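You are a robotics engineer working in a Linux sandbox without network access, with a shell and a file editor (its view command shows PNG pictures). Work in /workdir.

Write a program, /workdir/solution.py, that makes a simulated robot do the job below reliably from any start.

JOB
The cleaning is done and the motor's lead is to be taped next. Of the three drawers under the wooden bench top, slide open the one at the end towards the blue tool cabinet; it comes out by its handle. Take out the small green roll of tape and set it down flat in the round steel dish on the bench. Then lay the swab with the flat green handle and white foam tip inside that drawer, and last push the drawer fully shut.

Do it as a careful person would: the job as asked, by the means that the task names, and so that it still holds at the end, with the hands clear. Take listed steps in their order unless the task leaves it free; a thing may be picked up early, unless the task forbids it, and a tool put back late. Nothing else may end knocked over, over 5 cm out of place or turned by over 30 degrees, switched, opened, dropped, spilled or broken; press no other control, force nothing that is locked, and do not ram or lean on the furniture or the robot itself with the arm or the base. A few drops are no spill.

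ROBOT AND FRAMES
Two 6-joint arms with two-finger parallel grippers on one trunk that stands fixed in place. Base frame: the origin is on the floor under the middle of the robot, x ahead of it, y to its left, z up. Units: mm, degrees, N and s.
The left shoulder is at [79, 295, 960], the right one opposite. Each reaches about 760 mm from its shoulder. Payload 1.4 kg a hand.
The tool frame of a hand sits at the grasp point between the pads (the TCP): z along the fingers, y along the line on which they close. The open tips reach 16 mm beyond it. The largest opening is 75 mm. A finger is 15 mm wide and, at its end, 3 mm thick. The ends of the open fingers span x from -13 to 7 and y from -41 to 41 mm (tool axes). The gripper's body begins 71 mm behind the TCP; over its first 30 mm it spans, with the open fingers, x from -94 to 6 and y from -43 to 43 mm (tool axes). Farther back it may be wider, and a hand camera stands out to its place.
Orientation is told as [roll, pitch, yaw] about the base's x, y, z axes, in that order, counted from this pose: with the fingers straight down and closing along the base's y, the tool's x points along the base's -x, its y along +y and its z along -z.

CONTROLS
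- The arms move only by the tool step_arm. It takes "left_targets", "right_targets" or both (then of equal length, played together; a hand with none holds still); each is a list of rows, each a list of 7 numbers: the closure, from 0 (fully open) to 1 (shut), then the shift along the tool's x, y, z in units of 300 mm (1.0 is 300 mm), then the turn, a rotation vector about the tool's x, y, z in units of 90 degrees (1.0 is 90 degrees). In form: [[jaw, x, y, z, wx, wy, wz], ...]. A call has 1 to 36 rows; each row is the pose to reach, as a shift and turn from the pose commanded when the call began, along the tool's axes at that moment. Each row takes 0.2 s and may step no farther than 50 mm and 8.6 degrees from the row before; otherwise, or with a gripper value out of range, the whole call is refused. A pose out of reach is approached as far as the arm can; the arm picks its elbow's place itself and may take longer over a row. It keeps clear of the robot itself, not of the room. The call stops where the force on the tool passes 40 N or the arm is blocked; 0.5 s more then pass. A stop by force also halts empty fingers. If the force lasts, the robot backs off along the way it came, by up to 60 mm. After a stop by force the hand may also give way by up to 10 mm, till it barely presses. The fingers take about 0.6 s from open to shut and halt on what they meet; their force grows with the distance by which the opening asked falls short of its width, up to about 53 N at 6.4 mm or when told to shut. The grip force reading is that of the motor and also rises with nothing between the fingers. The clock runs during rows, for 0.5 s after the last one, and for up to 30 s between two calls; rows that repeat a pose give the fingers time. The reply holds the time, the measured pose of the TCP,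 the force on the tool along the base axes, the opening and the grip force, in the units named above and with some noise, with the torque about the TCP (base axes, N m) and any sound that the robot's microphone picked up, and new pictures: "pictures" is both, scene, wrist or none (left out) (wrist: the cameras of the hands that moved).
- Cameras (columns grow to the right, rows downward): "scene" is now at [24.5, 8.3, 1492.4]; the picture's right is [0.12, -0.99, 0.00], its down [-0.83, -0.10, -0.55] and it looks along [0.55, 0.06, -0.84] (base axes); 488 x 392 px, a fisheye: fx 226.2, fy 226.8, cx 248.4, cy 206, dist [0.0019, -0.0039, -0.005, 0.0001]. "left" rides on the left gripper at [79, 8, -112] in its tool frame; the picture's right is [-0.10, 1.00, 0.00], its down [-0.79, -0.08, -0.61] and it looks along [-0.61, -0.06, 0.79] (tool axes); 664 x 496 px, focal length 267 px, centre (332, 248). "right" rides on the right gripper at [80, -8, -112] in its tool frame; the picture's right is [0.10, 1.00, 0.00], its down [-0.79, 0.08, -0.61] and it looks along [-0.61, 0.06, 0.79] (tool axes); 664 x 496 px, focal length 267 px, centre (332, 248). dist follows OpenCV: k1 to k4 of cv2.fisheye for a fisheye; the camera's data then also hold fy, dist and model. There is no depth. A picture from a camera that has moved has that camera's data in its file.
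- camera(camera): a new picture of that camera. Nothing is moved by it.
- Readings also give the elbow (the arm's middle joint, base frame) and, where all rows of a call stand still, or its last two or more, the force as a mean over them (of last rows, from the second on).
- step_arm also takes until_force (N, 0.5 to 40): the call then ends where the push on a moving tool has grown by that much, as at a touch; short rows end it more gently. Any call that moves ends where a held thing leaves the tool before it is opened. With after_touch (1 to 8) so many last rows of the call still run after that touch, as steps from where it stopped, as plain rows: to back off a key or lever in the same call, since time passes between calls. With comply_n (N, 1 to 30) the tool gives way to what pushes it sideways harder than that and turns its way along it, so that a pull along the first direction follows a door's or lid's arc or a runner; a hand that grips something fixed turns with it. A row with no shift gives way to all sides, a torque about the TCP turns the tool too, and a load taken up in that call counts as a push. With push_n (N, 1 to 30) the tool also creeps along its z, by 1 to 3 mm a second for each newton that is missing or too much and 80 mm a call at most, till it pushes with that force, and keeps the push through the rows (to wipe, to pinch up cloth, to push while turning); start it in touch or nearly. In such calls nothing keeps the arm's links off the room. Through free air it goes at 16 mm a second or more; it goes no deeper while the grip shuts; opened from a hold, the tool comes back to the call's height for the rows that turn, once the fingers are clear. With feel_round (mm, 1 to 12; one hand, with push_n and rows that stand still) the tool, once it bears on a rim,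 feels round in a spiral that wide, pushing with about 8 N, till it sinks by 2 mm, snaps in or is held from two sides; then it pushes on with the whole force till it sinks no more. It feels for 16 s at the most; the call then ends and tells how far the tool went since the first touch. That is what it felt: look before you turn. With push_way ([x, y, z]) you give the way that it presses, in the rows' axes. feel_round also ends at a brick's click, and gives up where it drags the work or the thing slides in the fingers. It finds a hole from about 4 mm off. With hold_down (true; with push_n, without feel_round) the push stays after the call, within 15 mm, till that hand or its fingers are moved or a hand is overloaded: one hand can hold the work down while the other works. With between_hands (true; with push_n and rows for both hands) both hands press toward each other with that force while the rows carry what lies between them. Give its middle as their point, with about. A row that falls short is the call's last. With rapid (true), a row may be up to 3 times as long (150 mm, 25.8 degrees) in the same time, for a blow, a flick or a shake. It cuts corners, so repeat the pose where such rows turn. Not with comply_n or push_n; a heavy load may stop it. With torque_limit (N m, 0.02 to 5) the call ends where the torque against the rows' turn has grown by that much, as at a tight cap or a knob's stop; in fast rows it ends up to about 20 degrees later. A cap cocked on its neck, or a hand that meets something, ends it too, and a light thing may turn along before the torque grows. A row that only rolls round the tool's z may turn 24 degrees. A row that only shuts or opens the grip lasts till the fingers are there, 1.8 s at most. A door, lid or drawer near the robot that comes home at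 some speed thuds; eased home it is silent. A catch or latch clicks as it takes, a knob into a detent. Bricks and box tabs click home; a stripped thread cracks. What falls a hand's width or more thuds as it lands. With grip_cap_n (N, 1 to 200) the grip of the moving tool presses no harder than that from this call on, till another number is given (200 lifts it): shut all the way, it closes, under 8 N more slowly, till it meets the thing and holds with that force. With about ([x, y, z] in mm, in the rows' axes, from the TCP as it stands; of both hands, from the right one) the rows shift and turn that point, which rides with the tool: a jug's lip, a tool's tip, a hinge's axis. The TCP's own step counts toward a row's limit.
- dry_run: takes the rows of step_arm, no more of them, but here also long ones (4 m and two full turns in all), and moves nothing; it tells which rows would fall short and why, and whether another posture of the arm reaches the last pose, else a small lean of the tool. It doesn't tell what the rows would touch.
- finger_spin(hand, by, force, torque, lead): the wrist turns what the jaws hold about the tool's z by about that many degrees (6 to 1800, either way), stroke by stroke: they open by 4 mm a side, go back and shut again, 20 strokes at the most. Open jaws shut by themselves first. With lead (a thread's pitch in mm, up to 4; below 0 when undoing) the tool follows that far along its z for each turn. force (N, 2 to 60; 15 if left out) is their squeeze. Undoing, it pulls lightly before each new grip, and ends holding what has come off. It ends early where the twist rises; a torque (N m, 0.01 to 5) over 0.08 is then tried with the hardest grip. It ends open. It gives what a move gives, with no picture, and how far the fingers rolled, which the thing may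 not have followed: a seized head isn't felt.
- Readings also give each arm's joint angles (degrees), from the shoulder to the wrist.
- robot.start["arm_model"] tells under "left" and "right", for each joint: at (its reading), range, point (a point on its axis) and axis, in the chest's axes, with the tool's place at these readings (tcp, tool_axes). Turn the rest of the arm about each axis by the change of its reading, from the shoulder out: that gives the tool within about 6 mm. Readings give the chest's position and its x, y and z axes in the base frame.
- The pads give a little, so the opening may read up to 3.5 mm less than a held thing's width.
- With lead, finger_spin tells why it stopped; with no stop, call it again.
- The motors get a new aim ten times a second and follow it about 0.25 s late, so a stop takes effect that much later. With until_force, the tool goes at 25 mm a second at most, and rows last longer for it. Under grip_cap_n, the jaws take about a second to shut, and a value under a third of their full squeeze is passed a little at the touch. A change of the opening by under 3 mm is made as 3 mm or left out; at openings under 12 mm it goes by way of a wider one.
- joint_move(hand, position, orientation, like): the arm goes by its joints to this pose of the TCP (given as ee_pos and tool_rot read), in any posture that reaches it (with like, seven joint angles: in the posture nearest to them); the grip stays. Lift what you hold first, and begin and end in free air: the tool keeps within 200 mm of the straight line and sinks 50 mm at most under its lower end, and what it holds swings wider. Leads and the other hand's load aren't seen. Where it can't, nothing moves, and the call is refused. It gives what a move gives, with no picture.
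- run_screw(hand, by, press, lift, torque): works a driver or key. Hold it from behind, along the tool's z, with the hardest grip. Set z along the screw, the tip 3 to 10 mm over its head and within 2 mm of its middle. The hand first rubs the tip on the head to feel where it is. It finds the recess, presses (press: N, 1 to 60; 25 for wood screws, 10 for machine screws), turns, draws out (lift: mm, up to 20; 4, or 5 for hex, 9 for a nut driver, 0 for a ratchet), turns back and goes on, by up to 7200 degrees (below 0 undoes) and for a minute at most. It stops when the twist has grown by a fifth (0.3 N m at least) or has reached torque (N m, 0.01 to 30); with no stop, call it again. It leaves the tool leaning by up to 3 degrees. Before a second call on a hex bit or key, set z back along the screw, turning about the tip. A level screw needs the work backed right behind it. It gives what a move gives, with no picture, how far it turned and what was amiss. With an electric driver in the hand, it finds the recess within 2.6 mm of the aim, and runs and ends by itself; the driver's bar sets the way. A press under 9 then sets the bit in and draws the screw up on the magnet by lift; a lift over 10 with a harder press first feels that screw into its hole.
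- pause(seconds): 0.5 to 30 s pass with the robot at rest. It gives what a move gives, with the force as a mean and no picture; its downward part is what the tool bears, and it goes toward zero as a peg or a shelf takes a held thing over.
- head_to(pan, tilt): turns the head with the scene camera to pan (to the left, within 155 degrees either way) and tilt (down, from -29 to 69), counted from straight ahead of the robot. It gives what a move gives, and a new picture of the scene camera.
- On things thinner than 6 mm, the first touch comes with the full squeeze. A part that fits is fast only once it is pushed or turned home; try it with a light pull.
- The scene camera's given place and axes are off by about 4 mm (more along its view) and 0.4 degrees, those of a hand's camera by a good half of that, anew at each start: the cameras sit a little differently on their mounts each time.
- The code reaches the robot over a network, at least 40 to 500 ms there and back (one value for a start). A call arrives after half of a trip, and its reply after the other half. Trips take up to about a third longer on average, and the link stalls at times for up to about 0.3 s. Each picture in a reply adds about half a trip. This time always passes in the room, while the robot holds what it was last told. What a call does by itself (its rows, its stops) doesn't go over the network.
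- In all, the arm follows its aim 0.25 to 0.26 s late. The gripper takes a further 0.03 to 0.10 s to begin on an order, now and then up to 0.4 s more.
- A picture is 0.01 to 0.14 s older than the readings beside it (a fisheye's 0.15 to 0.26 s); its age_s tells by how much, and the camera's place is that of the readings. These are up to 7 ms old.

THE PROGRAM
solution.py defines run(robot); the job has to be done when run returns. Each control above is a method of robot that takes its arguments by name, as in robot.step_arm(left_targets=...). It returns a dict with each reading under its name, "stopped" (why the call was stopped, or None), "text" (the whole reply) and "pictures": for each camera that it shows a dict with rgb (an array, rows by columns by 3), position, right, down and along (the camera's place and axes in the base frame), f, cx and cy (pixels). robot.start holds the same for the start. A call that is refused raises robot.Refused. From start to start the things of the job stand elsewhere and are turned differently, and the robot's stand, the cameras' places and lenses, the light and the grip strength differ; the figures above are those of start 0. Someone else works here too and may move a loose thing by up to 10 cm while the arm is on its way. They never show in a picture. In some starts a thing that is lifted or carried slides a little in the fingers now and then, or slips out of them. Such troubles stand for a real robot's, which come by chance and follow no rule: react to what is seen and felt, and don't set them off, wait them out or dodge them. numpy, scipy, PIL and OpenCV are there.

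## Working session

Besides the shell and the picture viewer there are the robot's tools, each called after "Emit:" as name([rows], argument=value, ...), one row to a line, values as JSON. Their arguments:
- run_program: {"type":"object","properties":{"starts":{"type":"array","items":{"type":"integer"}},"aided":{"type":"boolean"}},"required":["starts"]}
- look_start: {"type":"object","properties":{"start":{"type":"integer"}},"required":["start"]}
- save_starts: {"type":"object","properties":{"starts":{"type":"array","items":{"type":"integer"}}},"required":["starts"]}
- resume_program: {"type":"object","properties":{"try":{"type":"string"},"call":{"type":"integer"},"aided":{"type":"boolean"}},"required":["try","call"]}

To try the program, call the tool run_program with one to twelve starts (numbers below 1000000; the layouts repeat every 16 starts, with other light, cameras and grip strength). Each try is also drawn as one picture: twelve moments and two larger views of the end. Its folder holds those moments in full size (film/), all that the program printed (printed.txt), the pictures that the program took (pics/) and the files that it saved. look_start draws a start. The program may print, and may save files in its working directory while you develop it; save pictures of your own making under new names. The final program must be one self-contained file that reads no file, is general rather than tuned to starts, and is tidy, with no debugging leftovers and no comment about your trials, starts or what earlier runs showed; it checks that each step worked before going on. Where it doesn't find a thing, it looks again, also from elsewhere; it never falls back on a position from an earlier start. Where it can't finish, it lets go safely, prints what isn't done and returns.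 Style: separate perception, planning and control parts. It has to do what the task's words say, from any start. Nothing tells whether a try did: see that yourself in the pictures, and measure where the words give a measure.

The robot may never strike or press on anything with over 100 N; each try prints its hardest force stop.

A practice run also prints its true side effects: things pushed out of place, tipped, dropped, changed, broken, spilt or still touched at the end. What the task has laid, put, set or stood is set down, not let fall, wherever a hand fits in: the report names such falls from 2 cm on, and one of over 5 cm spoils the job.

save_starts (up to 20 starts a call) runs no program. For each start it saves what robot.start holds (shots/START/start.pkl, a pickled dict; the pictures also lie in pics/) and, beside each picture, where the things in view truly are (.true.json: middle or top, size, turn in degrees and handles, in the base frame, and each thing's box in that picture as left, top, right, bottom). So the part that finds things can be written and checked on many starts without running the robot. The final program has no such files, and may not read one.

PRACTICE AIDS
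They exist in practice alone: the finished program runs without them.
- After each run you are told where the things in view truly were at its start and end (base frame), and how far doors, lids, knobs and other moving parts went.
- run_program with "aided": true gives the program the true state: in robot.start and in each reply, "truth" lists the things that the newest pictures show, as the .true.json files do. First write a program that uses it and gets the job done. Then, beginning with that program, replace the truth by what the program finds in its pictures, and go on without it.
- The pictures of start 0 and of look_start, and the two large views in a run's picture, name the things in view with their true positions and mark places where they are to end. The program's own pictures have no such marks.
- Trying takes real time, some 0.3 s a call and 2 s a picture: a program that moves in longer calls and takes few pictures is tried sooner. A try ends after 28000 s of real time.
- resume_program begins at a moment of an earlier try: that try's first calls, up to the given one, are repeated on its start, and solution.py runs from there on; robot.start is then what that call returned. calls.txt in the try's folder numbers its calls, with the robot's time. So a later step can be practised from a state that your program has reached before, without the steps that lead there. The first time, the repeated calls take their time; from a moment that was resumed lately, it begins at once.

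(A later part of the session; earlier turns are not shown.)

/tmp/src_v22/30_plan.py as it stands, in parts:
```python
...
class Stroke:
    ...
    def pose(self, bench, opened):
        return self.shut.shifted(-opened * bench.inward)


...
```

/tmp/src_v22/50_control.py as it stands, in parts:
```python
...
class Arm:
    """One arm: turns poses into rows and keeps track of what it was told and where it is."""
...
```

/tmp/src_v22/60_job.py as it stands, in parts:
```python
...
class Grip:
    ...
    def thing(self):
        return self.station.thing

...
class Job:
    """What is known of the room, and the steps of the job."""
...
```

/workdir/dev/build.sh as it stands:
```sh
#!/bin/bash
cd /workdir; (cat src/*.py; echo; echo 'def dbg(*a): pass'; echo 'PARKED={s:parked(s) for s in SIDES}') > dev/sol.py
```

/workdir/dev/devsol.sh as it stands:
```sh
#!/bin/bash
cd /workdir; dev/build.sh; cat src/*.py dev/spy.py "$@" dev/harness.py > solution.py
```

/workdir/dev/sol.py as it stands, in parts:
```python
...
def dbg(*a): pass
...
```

View /workdir/v.png

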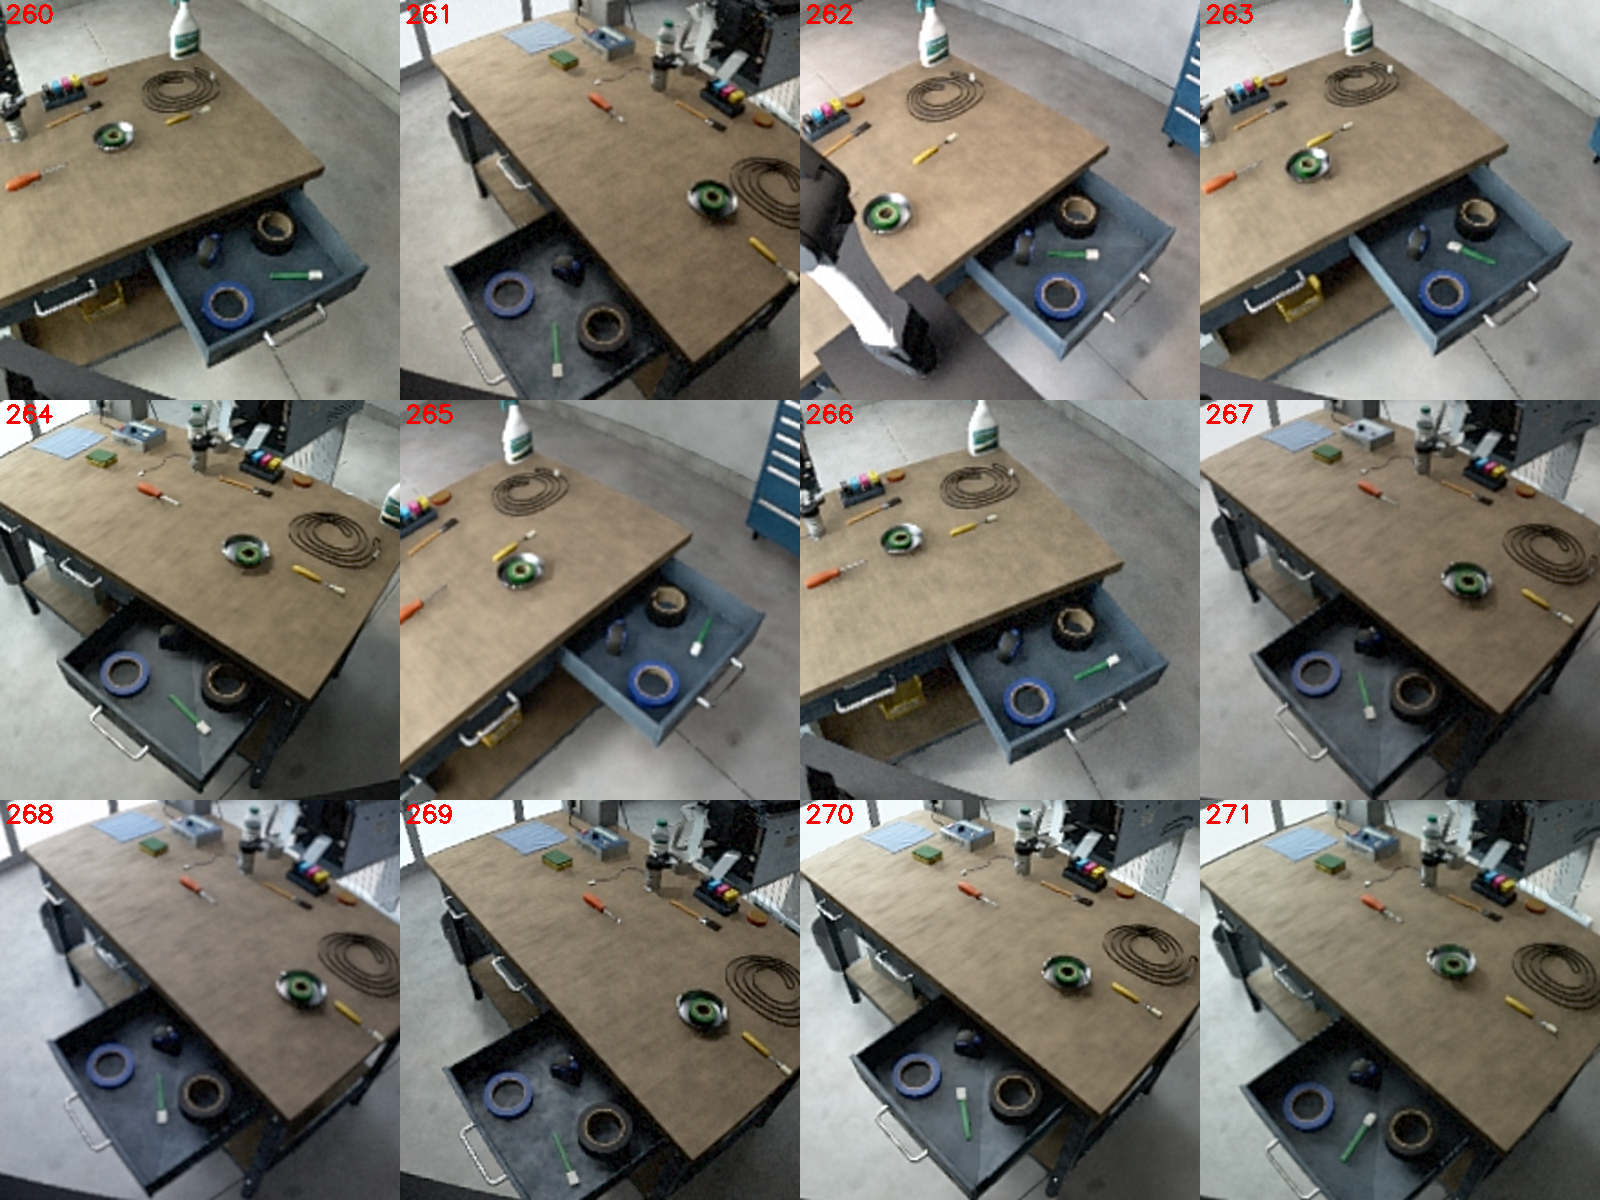

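```bash
cd /workdir; grep -l "left the tool" runs/*/dbg.txt runs/*/calls.txt 2>/dev/null; head -5 runs/037_start260/calls.txt | cut -c1-250; for f in $(grep -l "left the tool" runs/*/dbg.txt); do echo == $f; grep -n -B5 -A4 "left the tool" $f | cut -c1-150 | head -24; done
```

```text
runs/016_start73/dbg.txt
runs/017_start69/dbg.txt
runs/019_start136/dbg.txt
runs/019_start137/dbg.txt
runs/032_start242/dbg.txt
runs/035_start45/dbg.txt
1 1.4 s joint_move
2 6.6 s step_arm
3 7.6 s joint_move
4 14.4 s step_arm
5 16.1 s head_to
== runs/016_start73/dbg.txt
176-     T drawer 306.7
177-     T insulating tape [586.0, -222.0, 744.0] -135.0 2
178-     T steel parts dish [725.0, 167.0, 813.0] 41.0 0
179-     T foam swab [525.0, 237.0, 806.0] 153.0 1
180-PUT right t50.0 h45 [569.7 123.2 815. ] hov[-13.3 -13.3  70. ] goal=False q=[38.8 66.8 51.  12.4  4.8 -4. ]
181:#40 t=116.3 r n=13 p=[578.7, -66.2, 823.9] F=[-4.3, -3.3, 0.0] o=19.5 g=0.1  stopped in row 7 (right hand): the held thing left the tool; the comm
182-     T drawer 306.7
183-     T insulating tape [602.0, -116.0, 677.0] -119.0 0
184-     T steel parts dish [725.0, 167.0, 813.0] 41.0 0
185-     T foam swab [525.0, 237.0, 806.0] 153.0 1
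== runs/017_start69/dbg.txt
197-#43 t=105.4 r n=3 p=[263.7, 170.1, 721.8] F=[-0.1, 2.5, -3.3] o=60.5 g=27.8   
198-     T drawer 302.8
199-     T insulating tape [263.0, 173.0, 703.0] 127.0 1
200-     T steel parts dish [668.0, -143.0, 813.0] 52.0 0
201-     T foam swab [466.0, -181.0, 806.0] -129.0 1
202:#44 t=108.3 r n=6 p=[262.7, 175.0, 783.1] F=[-1.5, -1.7, 0.0] o=14.5 g=0.1  stopped in row 5 (right hand): the held thing left the tool; the comma
203-     T drawer 302.8
204-     T insulating tape [266.0, 176.0, 677.0] 121.0 0
205-     T steel parts dish [668.0, -143.0, 813.0] 52.0 0
206-     T foam swab [466.0, -181.0, 806.0] -129.0 1
== runs/019_start136/dbg.txt
186-#40 t=93.1 r n=3 p=[322.8, 11.3, 722.3] F=[0.5, 0.8, -1.2] o=59.6 g=28.2   
187-     T drawer 302.7
188-     T insulating tape [323.0, 1.0, 710.0] -144.0 1
189-     T steel parts dish [775.0, -199.0, 813.0] 61.0 0
190-     T foam swab [515.0, -187.0, 806.0] -83.0 1
191:#41 t=95.3 r n=3 p=[325.4, 15.9, 763.0] F=[-1.2, -0.7, -1.1] o=25.2 g=0.1  stopped in row 3 (right hand): the held thing left the tool; the comman
192-     T drawer 302.7
193-     T insulating tape [320.0, -8.0, 677.0] -148.0 0
194-     T steel parts dish [775.0, -199.0, 813.0] 61.0 0
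195-     T foam swab [515.0, -187.0, 806.0] -83.0 1
== runs/019_start137/dbg.txt
311-     T drawer 304.5
312-     T insulating tape [519.0, 154.0, 874.0] -64.0 1
313-     T steel parts dish [725.0, 167.0, 813.0] 41.0 0
314-     T foam swab [525.0, 237.0, 806.0] 153.0 1
315-PUT left t50.0 h0 [723.1 170.1 817. ] hov[-18.8   0.   70. ] peek66 goal=True q=[-13.   73.   38.   19.8   9.9  -8.4]
316:#64 t=162.7 l n=11 p=[635.3, 156.9, 912.5] F=[0.8, -0.3, 0.6] o=18.3 g=0.1  stopped in row 6 (left hand): the held thing left the tool; the comman
317-     T drawer 304.5
318-     T insulating tape [596.0, 172.0, 809.0] -47.0 0
319-     T steel parts dish [725.0, 167.0, 813.0] 41.0 0
320-     T foam swab [525.0, 237.0, 806.0] 153.0 1
== runs/032_start242/dbg.txt
221-#47 t=119.9 r n=3 p=[408.7, 68.4, 685.3] F=[1.8, 1.8, 0.5] o=59.4 g=28.6 {'grip_cap_n': 30.0}  
222-     T drawer 286.3
223-     T insulating tape [407.0, 72.0, 678.0] -137.0 0
224-     T steel parts dish [660.0, -36.0, 813.0] -147.0 0
225-     T foam swab [565.0, -174.0, 806.0] 41.0 1
226:#48 t=122.4 r n=5 p=[402.7, 63.1, 714.5] F=[0.2, 1.4, 0.3] o=35.0 g=0.0  stopped in row 5 (right hand): the held thing left the tool; the commande
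227-     T drawer 286.3
228-     T insulating tape [402.0, 68.0, 677.0] -136.0 0
229-     T steel parts dish [660.0, -36.0, 813.0] -147.0 0
230-     T foam swab [565.0, -174.0, 806.0] 41.0 1
== runs/035_start45/dbg.txt
212-#45 t=109.9 l n=5 p=[327.7, 149.3, 757.1] F=[0.2, -0.6, -3.3] o=16.8 g=29.5   
213-     T drawer 296.7
214-     T insulating tape [306.0, 154.0, 749.0] -143.0 2
215-     T steel parts dish [630.0, -128.0, 813.0] 69.0 0
216-     T foam swab [451.0, -119.0, 806.0] -101.0 1
217:#46 t=112.2 l n=9 p=[269.7, 115.0, 790.7] F=[0.0, 0.2, -0.2] o=0.0 g=14.3  stopped in row 6 (left hand): the held thing left the tool; the command
218-     T drawer 296.7
219-     T insulating tape [243.0, 111.0, 699.0] -146.0 90
220-     T steel parts dish [630.0, -128.0, 813.0] 69.0 0
221-     T foam swab [451.0, -119.0, 806.0] -101.0 1
```

```bash
cd /workdir; cat dev/spy.py dev/harness.py
```

```text
import pickle as _pickle, time as _time
_dbg=open('dbg.txt','w')
def dbg(*a):
    print(*[f'{x.thing.gripped_at[1]}/{x.thing.opening} {x.side} t{x.tilt} h{heading_of(x.tool.axes[:,1])-90:.0f} {x.tool.position} hov{x.hover} peek{x.peek[2]:.0f} goal={x.is_goal} q={posture_for(x.side,x.tool)}' if type(x).__name__=='Station' else round(float(x),2) if isinstance(x,(float,np.floating)) else x for x in a],file=_dbg,flush=True)
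class Spy:
    """dev only: logs calls and keeps pictures"""
    def __init__(s, robot, hide=False):
        s._r=robot; s.start=robot.start; s.Refused=robot.Refused; s.log=[('start',{},robot.start)]; s.n=0; s.tag=''; s.truth={}
        s._t(robot.start)
    def _t(s,r):
        for t in r.get('truth',[]) or []: s.truth[t['name']]=t
    def __getattr__(s,name):
        f=getattr(s._r,name)
        def call(**kw):
            r=f(**kw); s.n+=1; s._t(r)
            if name=='step_arm':
                sd='left' if 'left_targets' in kw else 'right'
                ex={k:v for k,v in kw.items() if not k.endswith('targets') and v!='none'}
                note=[l for l in r['text'].split('\n') if ':' not in l or len(l.split(':')[0])>24 and 'joints allow' not in l or l.startswith(('sound','heard'))]
                dbg(f"#{s.n} t={r['time_s']} {sd[0]} n={len(kw[sd+'_targets'])} p={r[sd+'_ee_pos']} F={r[sd+'_wrist_force']} o={r[sd+'_opening']} g={r[sd+'_finger_force']}",ex or '',r['stopped'] or '',note or '')
            elif name=='pause': dbg(f"#{s.n} pause t={r['time_s']}",r['left_ee_pos'],r['left_wrist_force'],r['right_ee_pos'],r['right_wrist_force'])
            else: dbg(f"#{s.n} {name} {({k:v for k,v in kw.items() if not k.endswith('targets')})}", r['text'][:200] if name=='dry_run' else '')
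            for t in r.get('truth',[]) or []:
                if t['name'] in('insulating tape','foam swab','steel parts dish'): dbg('     T',t['name'],t['centre'],t.get('yaw'),t.get('tilt'))
                if t['name']=='right bench drawer': dbg('     T drawer',t['now'])
            s.log.append((s.tag or name,dict(kw,n=s.n),r))
            return r
        return call
    def save(s):
        _pickle.dump(s.log,open('log.pkl','wb'))

_run=run
def run(robot):
    import traceback
    np.set_printoptions(precision=1,suppress=True,linewidth=220)
    spy=Spy(robot)
    oi=Setback.__init__
    def init(s,*a): dbg('SETBACK',*a);print(f'setback #{spy.n}:',*a);oi(s,*a)
    Setback.__init__=init
    spy.joints=[];osend=Arm.send
    def send(a,poses,**kw):
        q0,c0=a.posture,posture_for(a.side,a.command);r=osend(a,poses,**kw)
        spy.joints.append((spy.n,a.side,q0,c0,a.posture,posture_for(a.side,a.command),r,a.opening_asked,len(poses)));return r
    Arm.send=send
    try: _run(spy)
    except Exception: dbg(traceback.format_exc());print(traceback.format_exc()[-600:])
    finally: spy.save();_pickle.dump(spy.joints,open('joints.pkl','wb'));dbg('CPU',_time.process_time())
```

```bash
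cd /workdir; cat > dev/drop.py <<'E'

# dev only: opens the fingers at a random row of a carry, once for each thing, to test the recovery
_send0=Arm.send
_D={'left':{}, 'job':None}
_bring0=Job.bring
def _bring(job,thing):
    if thing.name not in _D['left']:
        rng=np.random.default_rng(int(abs(job.bench.origin[0]*1000))+len(_D['left']))
        _D['left'][thing.name]=int(rng.integers(5,30))
    _D['job'],_D['thing']=job,thing.name
    try: return _bring0(job,thing)
    finally: _D['job']=None
Job.bring=_bring
def _send(a,poses,**kw):
    job=_D['job']
    if job and job.grip and a.is_loaded and not kw and _D['left'][_D['thing']]>0:
        n=_D['left'][_D['thing']];_D['left'][_D['thing']]-=len(poses)
        if n<=len(poses):
            rows=a.rows(poses[:n+2]);op=min(a.opening+10,75)
            for r in rows[n-1:]: r[0]=1-op/75
            a.reply=a.robot.step_arm(**{f'{a.side}_targets':rows},pictures='none')
            a.reply=a.robot.pause(seconds=1.5)
            t=[x for x in a.reply.get('truth',[]) if _D['thing'] in x['name']]
            print('drop',_D['thing'],a.pose.position,[(x['centre'],x.get('tilt')) for x in t]);dbg('DROP')
            a.opening_asked=max(a.opening,20.);a.command,a.command_is_known=a.pose,False
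            a.reply=dict(a.reply,stopped='the held thing left the tool')
            return True
    return _send0(a,poses,**kw)
Arm.send=_send
E
dev/devsol.sh dev/drop.py
```

```text
(no output)
```

Emit:
run_program(starts=[16,17,18,19,20,21,22,24,25,26,27,28], aided=true)

```text
start 16: the program ran to its end; ended at 373 s after 154 calls; force stops 0; side effects: swab was dropped, not set down; picture: runs/038_start16/film.png
truly, at the start (base frame, mm): right bench drawer middle [750.0, 254.0, 691.0], slid to 0.0 (shut 0.0, open 330.0); steel parts dish middle [691.0, 347.0, 813.0], turned 125.0 degrees; foam swab middle [439.0, 443.0, 806.0], turned -30.0 degrees
truly, at the end (base frame, mm): right bench drawer middle [750.0, 254.0, 691.0], slid to -0.0 (shut 0.0, open 330.0); insulating tape middle [697.0, 348.0, 813.0], turned 121.0 degrees; steel parts dish middle [691.0, 347.0, 813.0], turned 125.0 degrees
truly, parts that move: right bench drawer slides from 0 (shut) to 330 (open) mm: 0 at the start, 0 to 293.7 on the way, -0 at the end; middle bench drawer slides from 0 (shut) to 330 (open) mm: 0 at the start, 0 to 0 on the way, 0 at the end; left bench drawer slides from 0 (shut) to 330 (open) mm: 0 at the start, 0 to 0 on the way, 0 at the end
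drop tape [547.5 -17.7 898.9] [([538.0, -28.0, 677.0], 0), ([662.0, 26.0, 692.0], 0), ([436.0, 82.0, 680.0], 0), ([556.0, 160.0, 701.0], 1)]
setback #52: the left arm was stopped on its way
drop swab [551.6 -23.3 908.3] [([567.0, 19.0, 674.0], 179)]
setback #120: the left arm was stopped on its way
Done: the tape is in the dish, and the swab is in the shut drawer.

start 17: the program ran to its end; ended at 474 s after 181 calls; force stops 1, the hardest at 40 N; side effects: none; picture: runs/038_start17/film.png
truly, at the start (base frame, mm): right bench drawer middle [607.0, 99.0, 691.0], slid to 0.0 (shut 0.0, open 330.0); steel parts dish middle [709.0, 69.0, 813.0], turned -128.0 degrees; foam swab middle [416.0, -4.0, 806.0], turned -179.0 degrees; felt oiler middle [543.0, -133.0, 807.0], turned -132.0 degrees; new belt clip middle [675.0, -273.0, 810.0], turned -135.0 degrees
truly, at the end (base frame, mm): right bench drawer middle [607.0, 99.0, 691.0], slid to -0.0 (shut 0.0, open 330.0); insulating tape middle [709.0, 69.0, 813.0], turned 119.0 degrees; steel parts dish middle [709.0, 69.0, 813.0], turned -128.0 degrees
truly, parts that move: right bench drawer slides from 0 (shut) to 330 (open) mm: 0 at the start, 0 to 296.3 on the way, -0 at the end; middle bench drawer slides from 0 (shut) to 330 (open) mm: 0 at the start, 0 to 0 on the way, 0 at the end
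drop tape [345.7 293.6 832.8] [([339.0, 303.0, 677.0], 0), ([377.0, 188.0, 692.0], 0), ([434.0, 414.0, 680.0], 0), ([512.0, 294.0, 701.0], 1)]
setback #45: the left arm was stopped on its way
setback #57: the tape is not where it was
drop swab [368.8 308.3 778.2] [([377.0, 310.0, 674.0], 1)]
setback #151: the left arm was stopped on its way
Done: the tape is in the dish, and the swab is in the shut drawer.

start 18: the program ran to its end; ended at 387 s after 149 calls; force stops 0; side effects: none; picture: runs/038_start18/film.png
truly, at the start (base frame, mm): right bench drawer middle [678.0, -114.0, 691.0], slid to 0.0 (shut 0.0, open 330.0); steel parts dish middle [660.0, -36.0, 813.0], turned -147.0 degrees; foam swab middle [565.0, -174.0, 806.0], turned 41.0 degrees
truly, at the end (base frame, mm): right bench drawer middle [678.0, -114.0, 691.0], slid to -0.0 (shut 0.0, open 330.0); insulating tape middle [680.0, -31.0, 813.0], turned 163.0 degrees; steel parts dish middle [667.0, -39.0, 813.0], turned -153.0 degrees
truly, parts that move: right bench drawer slides from 0 (shut) to 330 (open) mm: 0 at the start, 0 to 303.3 on the way, -0 at the end; middle bench drawer slides from 0 (shut) to 330 (open) mm: 0 at the start, 0 to 0 on the way, 0 at the end
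drop tape [623.9 -42.9 917.2] [([588.0, -3.0, 823.0], 29), ([577.0, 87.0, 701.0], 1), ([443.0, -19.0, 692.0], 0), ([500.0, 207.0, 680.0], 0)]
setback #48: the right arm was stopped on its way
drop swab [408.9  89.4 779.4] [([403.0, 103.0, 674.0], 179)]
setback #116: the right arm was stopped on its way
Done: the tape is in the dish, and the swab is in the shut drawer.

start 19: the program ran to its end; ended at 804 s after 264 calls; force stops 0; side effects: insulating tape doesn't lie flat; picture: runs/038_start19/film.png
truly, at the start (base frame, mm): right bench drawer middle [715.0, 148.0, 691.0], slid to 0.0 (shut 0.0, open 330.0); steel parts dish middle [650.0, 396.0, 813.0], turned -54.0 degrees; foam swab middle [430.0, 236.0, 806.0], turned 114.0 degrees; star screwdriver middle [531.0, 509.0, 813.0], turned 45.0 degrees; middle bench drawer middle [417.0, 445.0, 691.0], slid to 0.0 (shut 0.0, open 330.0); sponge middle [343.0, 767.0, 816.0]; left bench drawer middle [119.0, 743.0, 691.0], slid to 0.0 (shut 0.0, open 330.0)
truly, at the end (base frame, mm): right bench drawer middle [481.0, -86.0, 691.0], slid to 329.9 (shut 0.0, open 330.0); insulating tape middle [429.0, -99.0, 692.0], turned -109.0 degrees; steel parts dish middle [650.0, 396.0, 813.0], turned -54.0 degrees; foam swab middle [430.0, 236.0, 806.0], turned 114.0 degrees; right bench drawer inside top [503.0, -64.0, 667.0], turned -45.0 degrees; left bench drawer middle [119.0, 743.0, 691.0], slid to 0.0 (shut 0.0, open 330.0)
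truly, parts that move: right bench drawer slides from 0 (shut) to 330 (open) mm: 0 at the start, 0 to 330 on the way, 329.9 at the end; middle bench drawer slides from 0 (shut) to 330 (open) mm: 0 at the start, 0 to 0 on the way, 0 at the end; left bench drawer slides from 0 (shut) to 330 (open) mm: 0 at the start, 0 to 0 on the way, 0 at the end; motor pulley turns from 0 (shut) to 360 (open) degrees: -0 at the start, -0 to -0 on the way, -0 at the end; tester power switch turns from -12 (shut) to 12 (open) degrees: -12 at the start, -12 to -12 on the way, -12 at the end; volts dial turns from 0 (shut) to 240 (open) degrees: 0 at the start, 0 to 0 on the way, 0 at the end
drop tape [626.7  18.7 895.3] [([587.0, -56.0, 725.0], 0), ([511.0, 44.0, 701.0], 1), ([617.0, -90.0, 692.0], 0), ([391.0, -34.0, 680.0], 0)]
setback #48: the left arm was stopped on its way
setback #72: the tape is not where it was
setback #79: the tape is not where it was
setback #115: the tape is not where it was
setback #179: the tape did not come to rest at its place
setback #191: the tape did not come to rest at its place
setback #215: the tape is not where it was
setback #222: the tape is not where it was
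setback #242: the tape is not where it was
setback #262: the tape is not where it was
setback #262: the tape is not where it was
Gave up because the tape is not where it was. Not done: set the tape in the dish; lay the swab in the drawer; shut the drawer.

start 20: the program ran to its end; ended at 457 s after 178 calls; force stops 0; side effects: none; picture: runs/038_start20/film.png
truly, at the start (base frame, mm): right bench drawer middle [750.0, 254.0, 691.0], slid to 0.0 (shut 0.0, open 330.0); steel parts dish middle [744.0, 482.0, 813.0], turned -162.0 degrees; foam swab middle [708.0, 209.0, 806.0], turned 34.0 degrees; middle bench drawer middle [452.0, 551.0, 691.0], slid to 0.0 (shut 0.0, open 330.0); star screwdriver middle [566.0, 615.0, 813.0], turned 45.0 degrees; sponge middle [378.0, 873.0, 816.0]
truly, at the end (base frame, mm): right bench drawer middle [750.0, 254.0, 691.0], slid to -0.0 (shut 0.0, open 330.0); insulating tape middle [738.0, 482.0, 813.0], turned -26.0 degrees; steel parts dish middle [744.0, 482.0, 813.0], turned -162.0 degrees
truly, parts that move: right bench drawer slides from 0 (shut) to 330 (open) mm: 0 at the start, 0 to 292.7 on the way, -0 at the end; middle bench drawer slides from 0 (shut) to 330 (open) mm: 0 at the start, 0 to 0 on the way, 0 at the end; left bench drawer slides from 0 (shut) to 330 (open) mm: 0 at the start, 0 to 0 on the way, 0 at the end
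drop tape [555.2 -46.6 763.9] [([552.0, -36.0, 677.0], 0), ([663.0, 27.0, 692.0], 0), ([437.0, 83.0, 680.0], 0), ([557.0, 161.0, 701.0], 1)]
setback #48: the left arm was stopped on its way
drop swab [633.5 138.3 896.8] [([689.0, 195.0, 806.0], 1)]
setback #112: the left arm was stopped on its way
Done: the tape is in the dish, and the swab is in the shut drawer.

start 21: the program ran to its end; ended at 486 s after 171 calls; force stops 0; side effects: none; picture: runs/038_start21/film.png
truly, at the start (base frame, mm): right bench drawer middle [607.0, -43.0, 691.0], slid to 0.0 (shut 0.0, open 330.0); steel parts dish middle [668.0, -143.0, 813.0], turned 52.0 degrees; foam swab middle [466.0, -181.0, 806.0], turned -129.0 degrees; felt oiler middle [533.0, -284.0, 807.0], turned -132.0 degrees; new belt clip middle [675.0, -414.0, 810.0], turned -135.0 degrees
truly, at the end (base frame, mm): right bench drawer middle [607.0, -43.0, 691.0], slid to -0.0 (shut 0.0, open 330.0); insulating tape middle [673.0, -144.0, 813.0], turned 37.0 degrees; steel parts dish middle [668.0, -143.0, 813.0], turned 52.0 degrees
truly, parts that move: right bench drawer slides from 0 (shut) to 330 (open) mm: 0 at the start, 0 to 304.9 on the way, -0 at the end; middle bench drawer slides from 0 (shut) to 330 (open) mm: 0 at the start, 0 to 0 on the way, 0 at the end; spray bottle trigger turns from 0 (shut) to 20 (open) degrees: -0 at the start, -0 to -0 on the way, -0 at the end
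drop tape [265.2 175.6 901.5] [([261.0, 184.0, 677.0], 0), ([372.0, 53.0, 692.0], 0), ([428.0, 279.0, 680.0], 0), ([506.0, 159.0, 701.0], 1)]
setback #51: the right arm was stopped on its way
drop swab [ 462.8 -184.9  889.8] [([461.0, -176.0, 806.0], 1)]
setback #112: the right arm was stopped on its way
Done: the tape is in the dish, and the swab is in the shut drawer.

start 22: the program ran to its end; ended at 360 s after 153 calls; force stops 0; side effects: none; picture: runs/038_start22/film.png
truly, at the start (base frame, mm): right bench drawer middle [501.0, 610.0, 691.0], slid to 0.0 (shut 0.0, open 330.0); steel parts dish middle [206.0, 627.0, 813.0], turned -12.0 degrees; foam swab middle [307.0, 497.0, 806.0], turned 11.0 degrees; star screwdriver middle [116.0, 735.0, 813.0], turned 90.0 degrees; middle bench drawer middle [80.0, 610.0, 691.0], slid to 0.0 (shut 0.0, open 330.0); felt oiler middle [426.0, 728.0, 807.0], turned 3.0 degrees; carriage motor middle [110.0, 955.0, 859.0], turned 0.0 degrees
truly, at the end (base frame, mm): right bench drawer middle [501.0, 610.0, 691.0], slid to -0.0 (shut 0.0, open 330.0); insulating tape middle [201.0, 628.0, 813.0], turned 81.0 degrees; steel parts dish middle [201.0, 628.0, 813.0], turned -12.0 degrees; sponge middle [-200.0, 785.0, 816.0]; middle bench drawer middle [80.0, 610.0, 691.0], slid to 0.0 (shut 0.0, open 330.0); left bench drawer middle [-341.0, 610.0, 691.0], slid to 0.0 (shut 0.0, open 330.0)
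truly, parts that move: right bench drawer slides from 0 (shut) to 330 (open) mm: 0 at the start, 0 to 292.8 on the way, -0 at the end; middle bench drawer slides from 0 (shut) to 330 (open) mm: 0 at the start, 0 to 0 on the way, 0 at the end; left bench drawer slides from 0 (shut) to 330 (open) mm: 0 at the start, 0 to 0 on the way, 0 at the end; motor pulley turns from 0 (shut) to 360 (open) degrees: -0 at the start, -0 to -0 on the way, -0 at the end
drop tape [528.3 398.5 938.3] [([512.0, 255.0, 677.0], 180), ([600.0, 387.0, 692.0], 0), ([430.0, 407.0, 701.0], 1), ([400.0, 267.0, 680.0], 0)]
setback #50: the left arm was stopped on its way
drop swab [507.5 309.9 717.5] [([515.0, 309.0, 674.0], 1)]
setback #118: the left arm was stopped on its way
Done: the tape is in the dish, and the swab is in the shut drawer.

start 24: the program ran to its end; ended at 450 s after 154 calls; force stops 0; side effects: swab was dropped, not set down; picture: runs/038_start24/film.png
truly, at the start (base frame, mm): right bench drawer middle [678.0, -184.0, 691.0], slid to 0.0 (shut 0.0, open 330.0); steel parts dish middle [775.0, -199.0, 813.0], turned 61.0 degrees; foam swab middle [515.0, -187.0, 806.0], turned -83.0 degrees
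truly, at the end (base frame, mm): right bench drawer middle [678.0, -184.0, 691.0], slid to -0.0 (shut 0.0, open 330.0); insulating tape middle [758.0, -205.0, 813.0], turned -146.0 degrees; steel parts dish middle [773.0, -200.0, 813.0], turned 60.0 degrees
truly, parts that move: right bench drawer slides from 0 (shut) to 330 (open) mm: 0 at the start, 0 to 301.5 on the way, -0 at the end; middle bench drawer slides from 0 (shut) to 330 (open) mm: 0 at the start, 0 to 0 on the way, 0 at the end
drop tape [432.9  43.4 770.4] [([434.0, 37.0, 677.0], 0), ([501.0, 135.0, 680.0], 0), ([444.0, -91.0, 692.0], 0), ([578.0, 15.0, 701.0], 1)]
setback #51: the left arm was stopped on its way
drop swab [400.1  38.  810.9] [([421.0, 49.0, 674.0], 1)]
setback #121: the right arm was stopped on its way
Done: the tape is in the dish, and the swab is in the shut drawer.

start 25: the program ran to its end; ended at 619 s after 232 calls; force stops 0; side effects: none; picture: runs/038_start25/film.png
truly, at the start (base frame, mm): right bench drawer middle [821.0, 41.0, 691.0], slid to 0.0 (shut 0.0, open 330.0); foam swab middle [525.0, 237.0, 806.0], turned 153.0 degrees
truly, at the end (base frame, mm): right bench drawer middle [821.0, 41.0, 691.0], slid to 0.1 (shut 0.0, open 330.0); insulating tape middle [726.0, 164.0, 813.0], turned -54.0 degrees; steel parts dish middle [726.0, 166.0, 813.0], turned 41.0 degrees; foam swab middle [865.0, -61.0, 674.0], turned 150.0 degrees
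truly, parts that move: right bench drawer slides from 0 (shut) to 330 (open) mm: 0 at the start, 0 to 306.3 on the way, 0.1 at the end; middle bench drawer slides from 0 (shut) to 330 (open) mm: 0 at the start, 0 to 0 on the way, 0 at the end; motor pulley turns from 0 (shut) to 360 (open) degrees: -0 at the start, -0 to -0 on the way, -0 at the end; left bench drawer slides from 0 (shut) to 330 (open) mm: 0 at the start, 0 to 0 on the way, 0 at the end
drop tape [565.1 -94.  801.3] [([582.0, -184.0, 677.0], 0), ([618.0, -61.0, 701.0], 1), ([498.0, -139.0, 680.0], 0), ([724.0, -195.0, 692.0], 0)]
setback #45: the right arm was stopped on its way
drop swab [518.7 205.5 895.7] [([522.0, 211.0, 806.0], 179)]
setback #141: the left arm was stopped on its way
Done: the tape is in the dish, and the swab is in the shut drawer.

start 26: the program ran to its end; ended at 405 s after 151 calls; force stops 0; side effects: none; picture: runs/038_start26/film.png
truly, at the start (base frame, mm): right bench drawer middle [750.0, 254.0, 691.0], slid to 0.0 (shut 0.0, open 330.0); steel parts dish middle [713.0, 496.0, 813.0], turned 20.0 degrees; foam swab middle [611.0, 389.0, 806.0], turned -66.0 degrees; middle bench drawer middle [452.0, 551.0, 691.0], slid to 0.0 (shut 0.0, open 330.0)
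truly, at the end (base frame, mm): right bench drawer middle [750.0, 254.0, 691.0], slid to -0.0 (shut 0.0, open 330.0); insulating tape middle [720.0, 495.0, 813.0], turned 163.0 degrees; steel parts dish middle [714.0, 496.0, 813.0], turned 20.0 degrees
truly, parts that move: right bench drawer slides from 0 (shut) to 330 (open) mm: 0 at the start, 0 to 295 on the way, -0 at the end; middle bench drawer slides from 0 (shut) to 330 (open) mm: 0 at the start, 0 to 0 on the way, 0 at the end; left bench drawer slides from 0 (shut) to 330 (open) mm: 0 at the start, 0 to 0 on the way, 0 at the end; volts dial turns from 0 (shut) to 240 (open) degrees: 0 at the start, 0 to 0 on the way, 0 at the end
drop tape [597.  -81.6 763.6] [([595.0, -77.0, 677.0], 0), ([661.0, 25.0, 692.0], 0), ([435.0, 82.0, 680.0], 0), ([555.0, 159.0, 701.0], 1)]
setback #48: the left arm was stopped on its way
drop swab [595.6  36.9 898. ] [([569.0, 47.0, 677.0], 90)]
setback #116: the left arm was stopped on its way
Done: the tape is in the dish, and the swab is in the shut drawer.

start 27: the program ran to its end; ended at 529 s after 200 calls; force stops 0; side effects: none; picture: runs/038_start27/film.png
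truly, at the start (base frame, mm): right bench drawer middle [678.0, -113.0, 691.0], slid to 0.0 (shut 0.0, open 330.0); steel parts dish middle [690.0, -147.0, 813.0], turned -177.0 degrees; foam swab middle [627.0, -16.0, 806.0], turned -133.0 degrees; felt oiler middle [624.0, -335.0, 807.0], turned -132.0 degrees
truly, at the end (base frame, mm): right bench drawer middle [678.0, -113.0, 691.0], slid to -0.0 (shut 0.0, open 330.0); insulating tape middle [684.0, -154.0, 813.0], turned 143.0 degrees; steel parts dish middle [689.0, -150.0, 813.0], turned -175.0 degrees
truly, parts that move: right bench drawer slides from 0 (shut) to 330 (open) mm: 0 at the start, 0 to 281.7 on the way, -0 at the end; middle bench drawer slides from 0 (shut) to 330 (open) mm: 0 at the start, 0 to 0 on the way, 0 at the end
drop tape [ 483.7 -140.   893.3] [([475.0, -141.0, 809.0], 0), ([458.0, -34.0, 692.0], 0), ([592.0, 72.0, 701.0], 1), ([515.0, 192.0, 680.0], 0)]
setback #48: the right arm was stopped on its way
setback #105: the swab is not where it was
drop swab [608.6 -22.9 883.2] [([627.0, -19.0, 806.0], 1)]
setback #128: the right arm was stopped on its way
Done: the tape is in the dish, and the swab is in the shut drawer.

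start 28: the program ran to its end; ended at 482 s after 171 calls; force stops 0; side effects: none; picture: runs/038_start28/film.png
truly, at the start (base frame, mm): right bench drawer middle [678.0, -43.0, 691.0], slid to 0.0 (shut 0.0, open 330.0); steel parts dish middle [680.0, -141.0, 813.0], turned 133.0 degrees; foam swab middle [528.0, -110.0, 806.0], turned -138.0 degrees; felt oiler middle [612.0, -276.0, 807.0], turned -132.0 degrees
truly, at the end (base frame, mm): right bench drawer middle [678.0, -43.0, 691.0], slid to -0.0 (shut 0.0, open 330.0); insulating tape middle [680.0, -145.0, 813.0], turned 30.0 degrees; steel parts dish middle [682.0, -141.0, 813.0], turned 132.0 degrees
truly, parts that move: right bench drawer slides from 0 (shut) to 330 (open) mm: 0 at the start, 0 to 282.7 on the way, -0 at the end
drop tape [613.  -83.9 910.7] [([562.0, -31.0, 809.0], 0), ([458.0, 37.0, 692.0], 0), ([592.0, 144.0, 701.0], 1), ([514.0, 264.0, 680.0], 0)]
setback #45: the right arm was stopped on its way
drop swab [ 522.2 -114.6  892.8] [([512.0, -103.0, 809.0], 90)]
setback #107: the right arm was stopped on its way
Done: the tape is in the dish, and the swab is in the shut drawer.
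```

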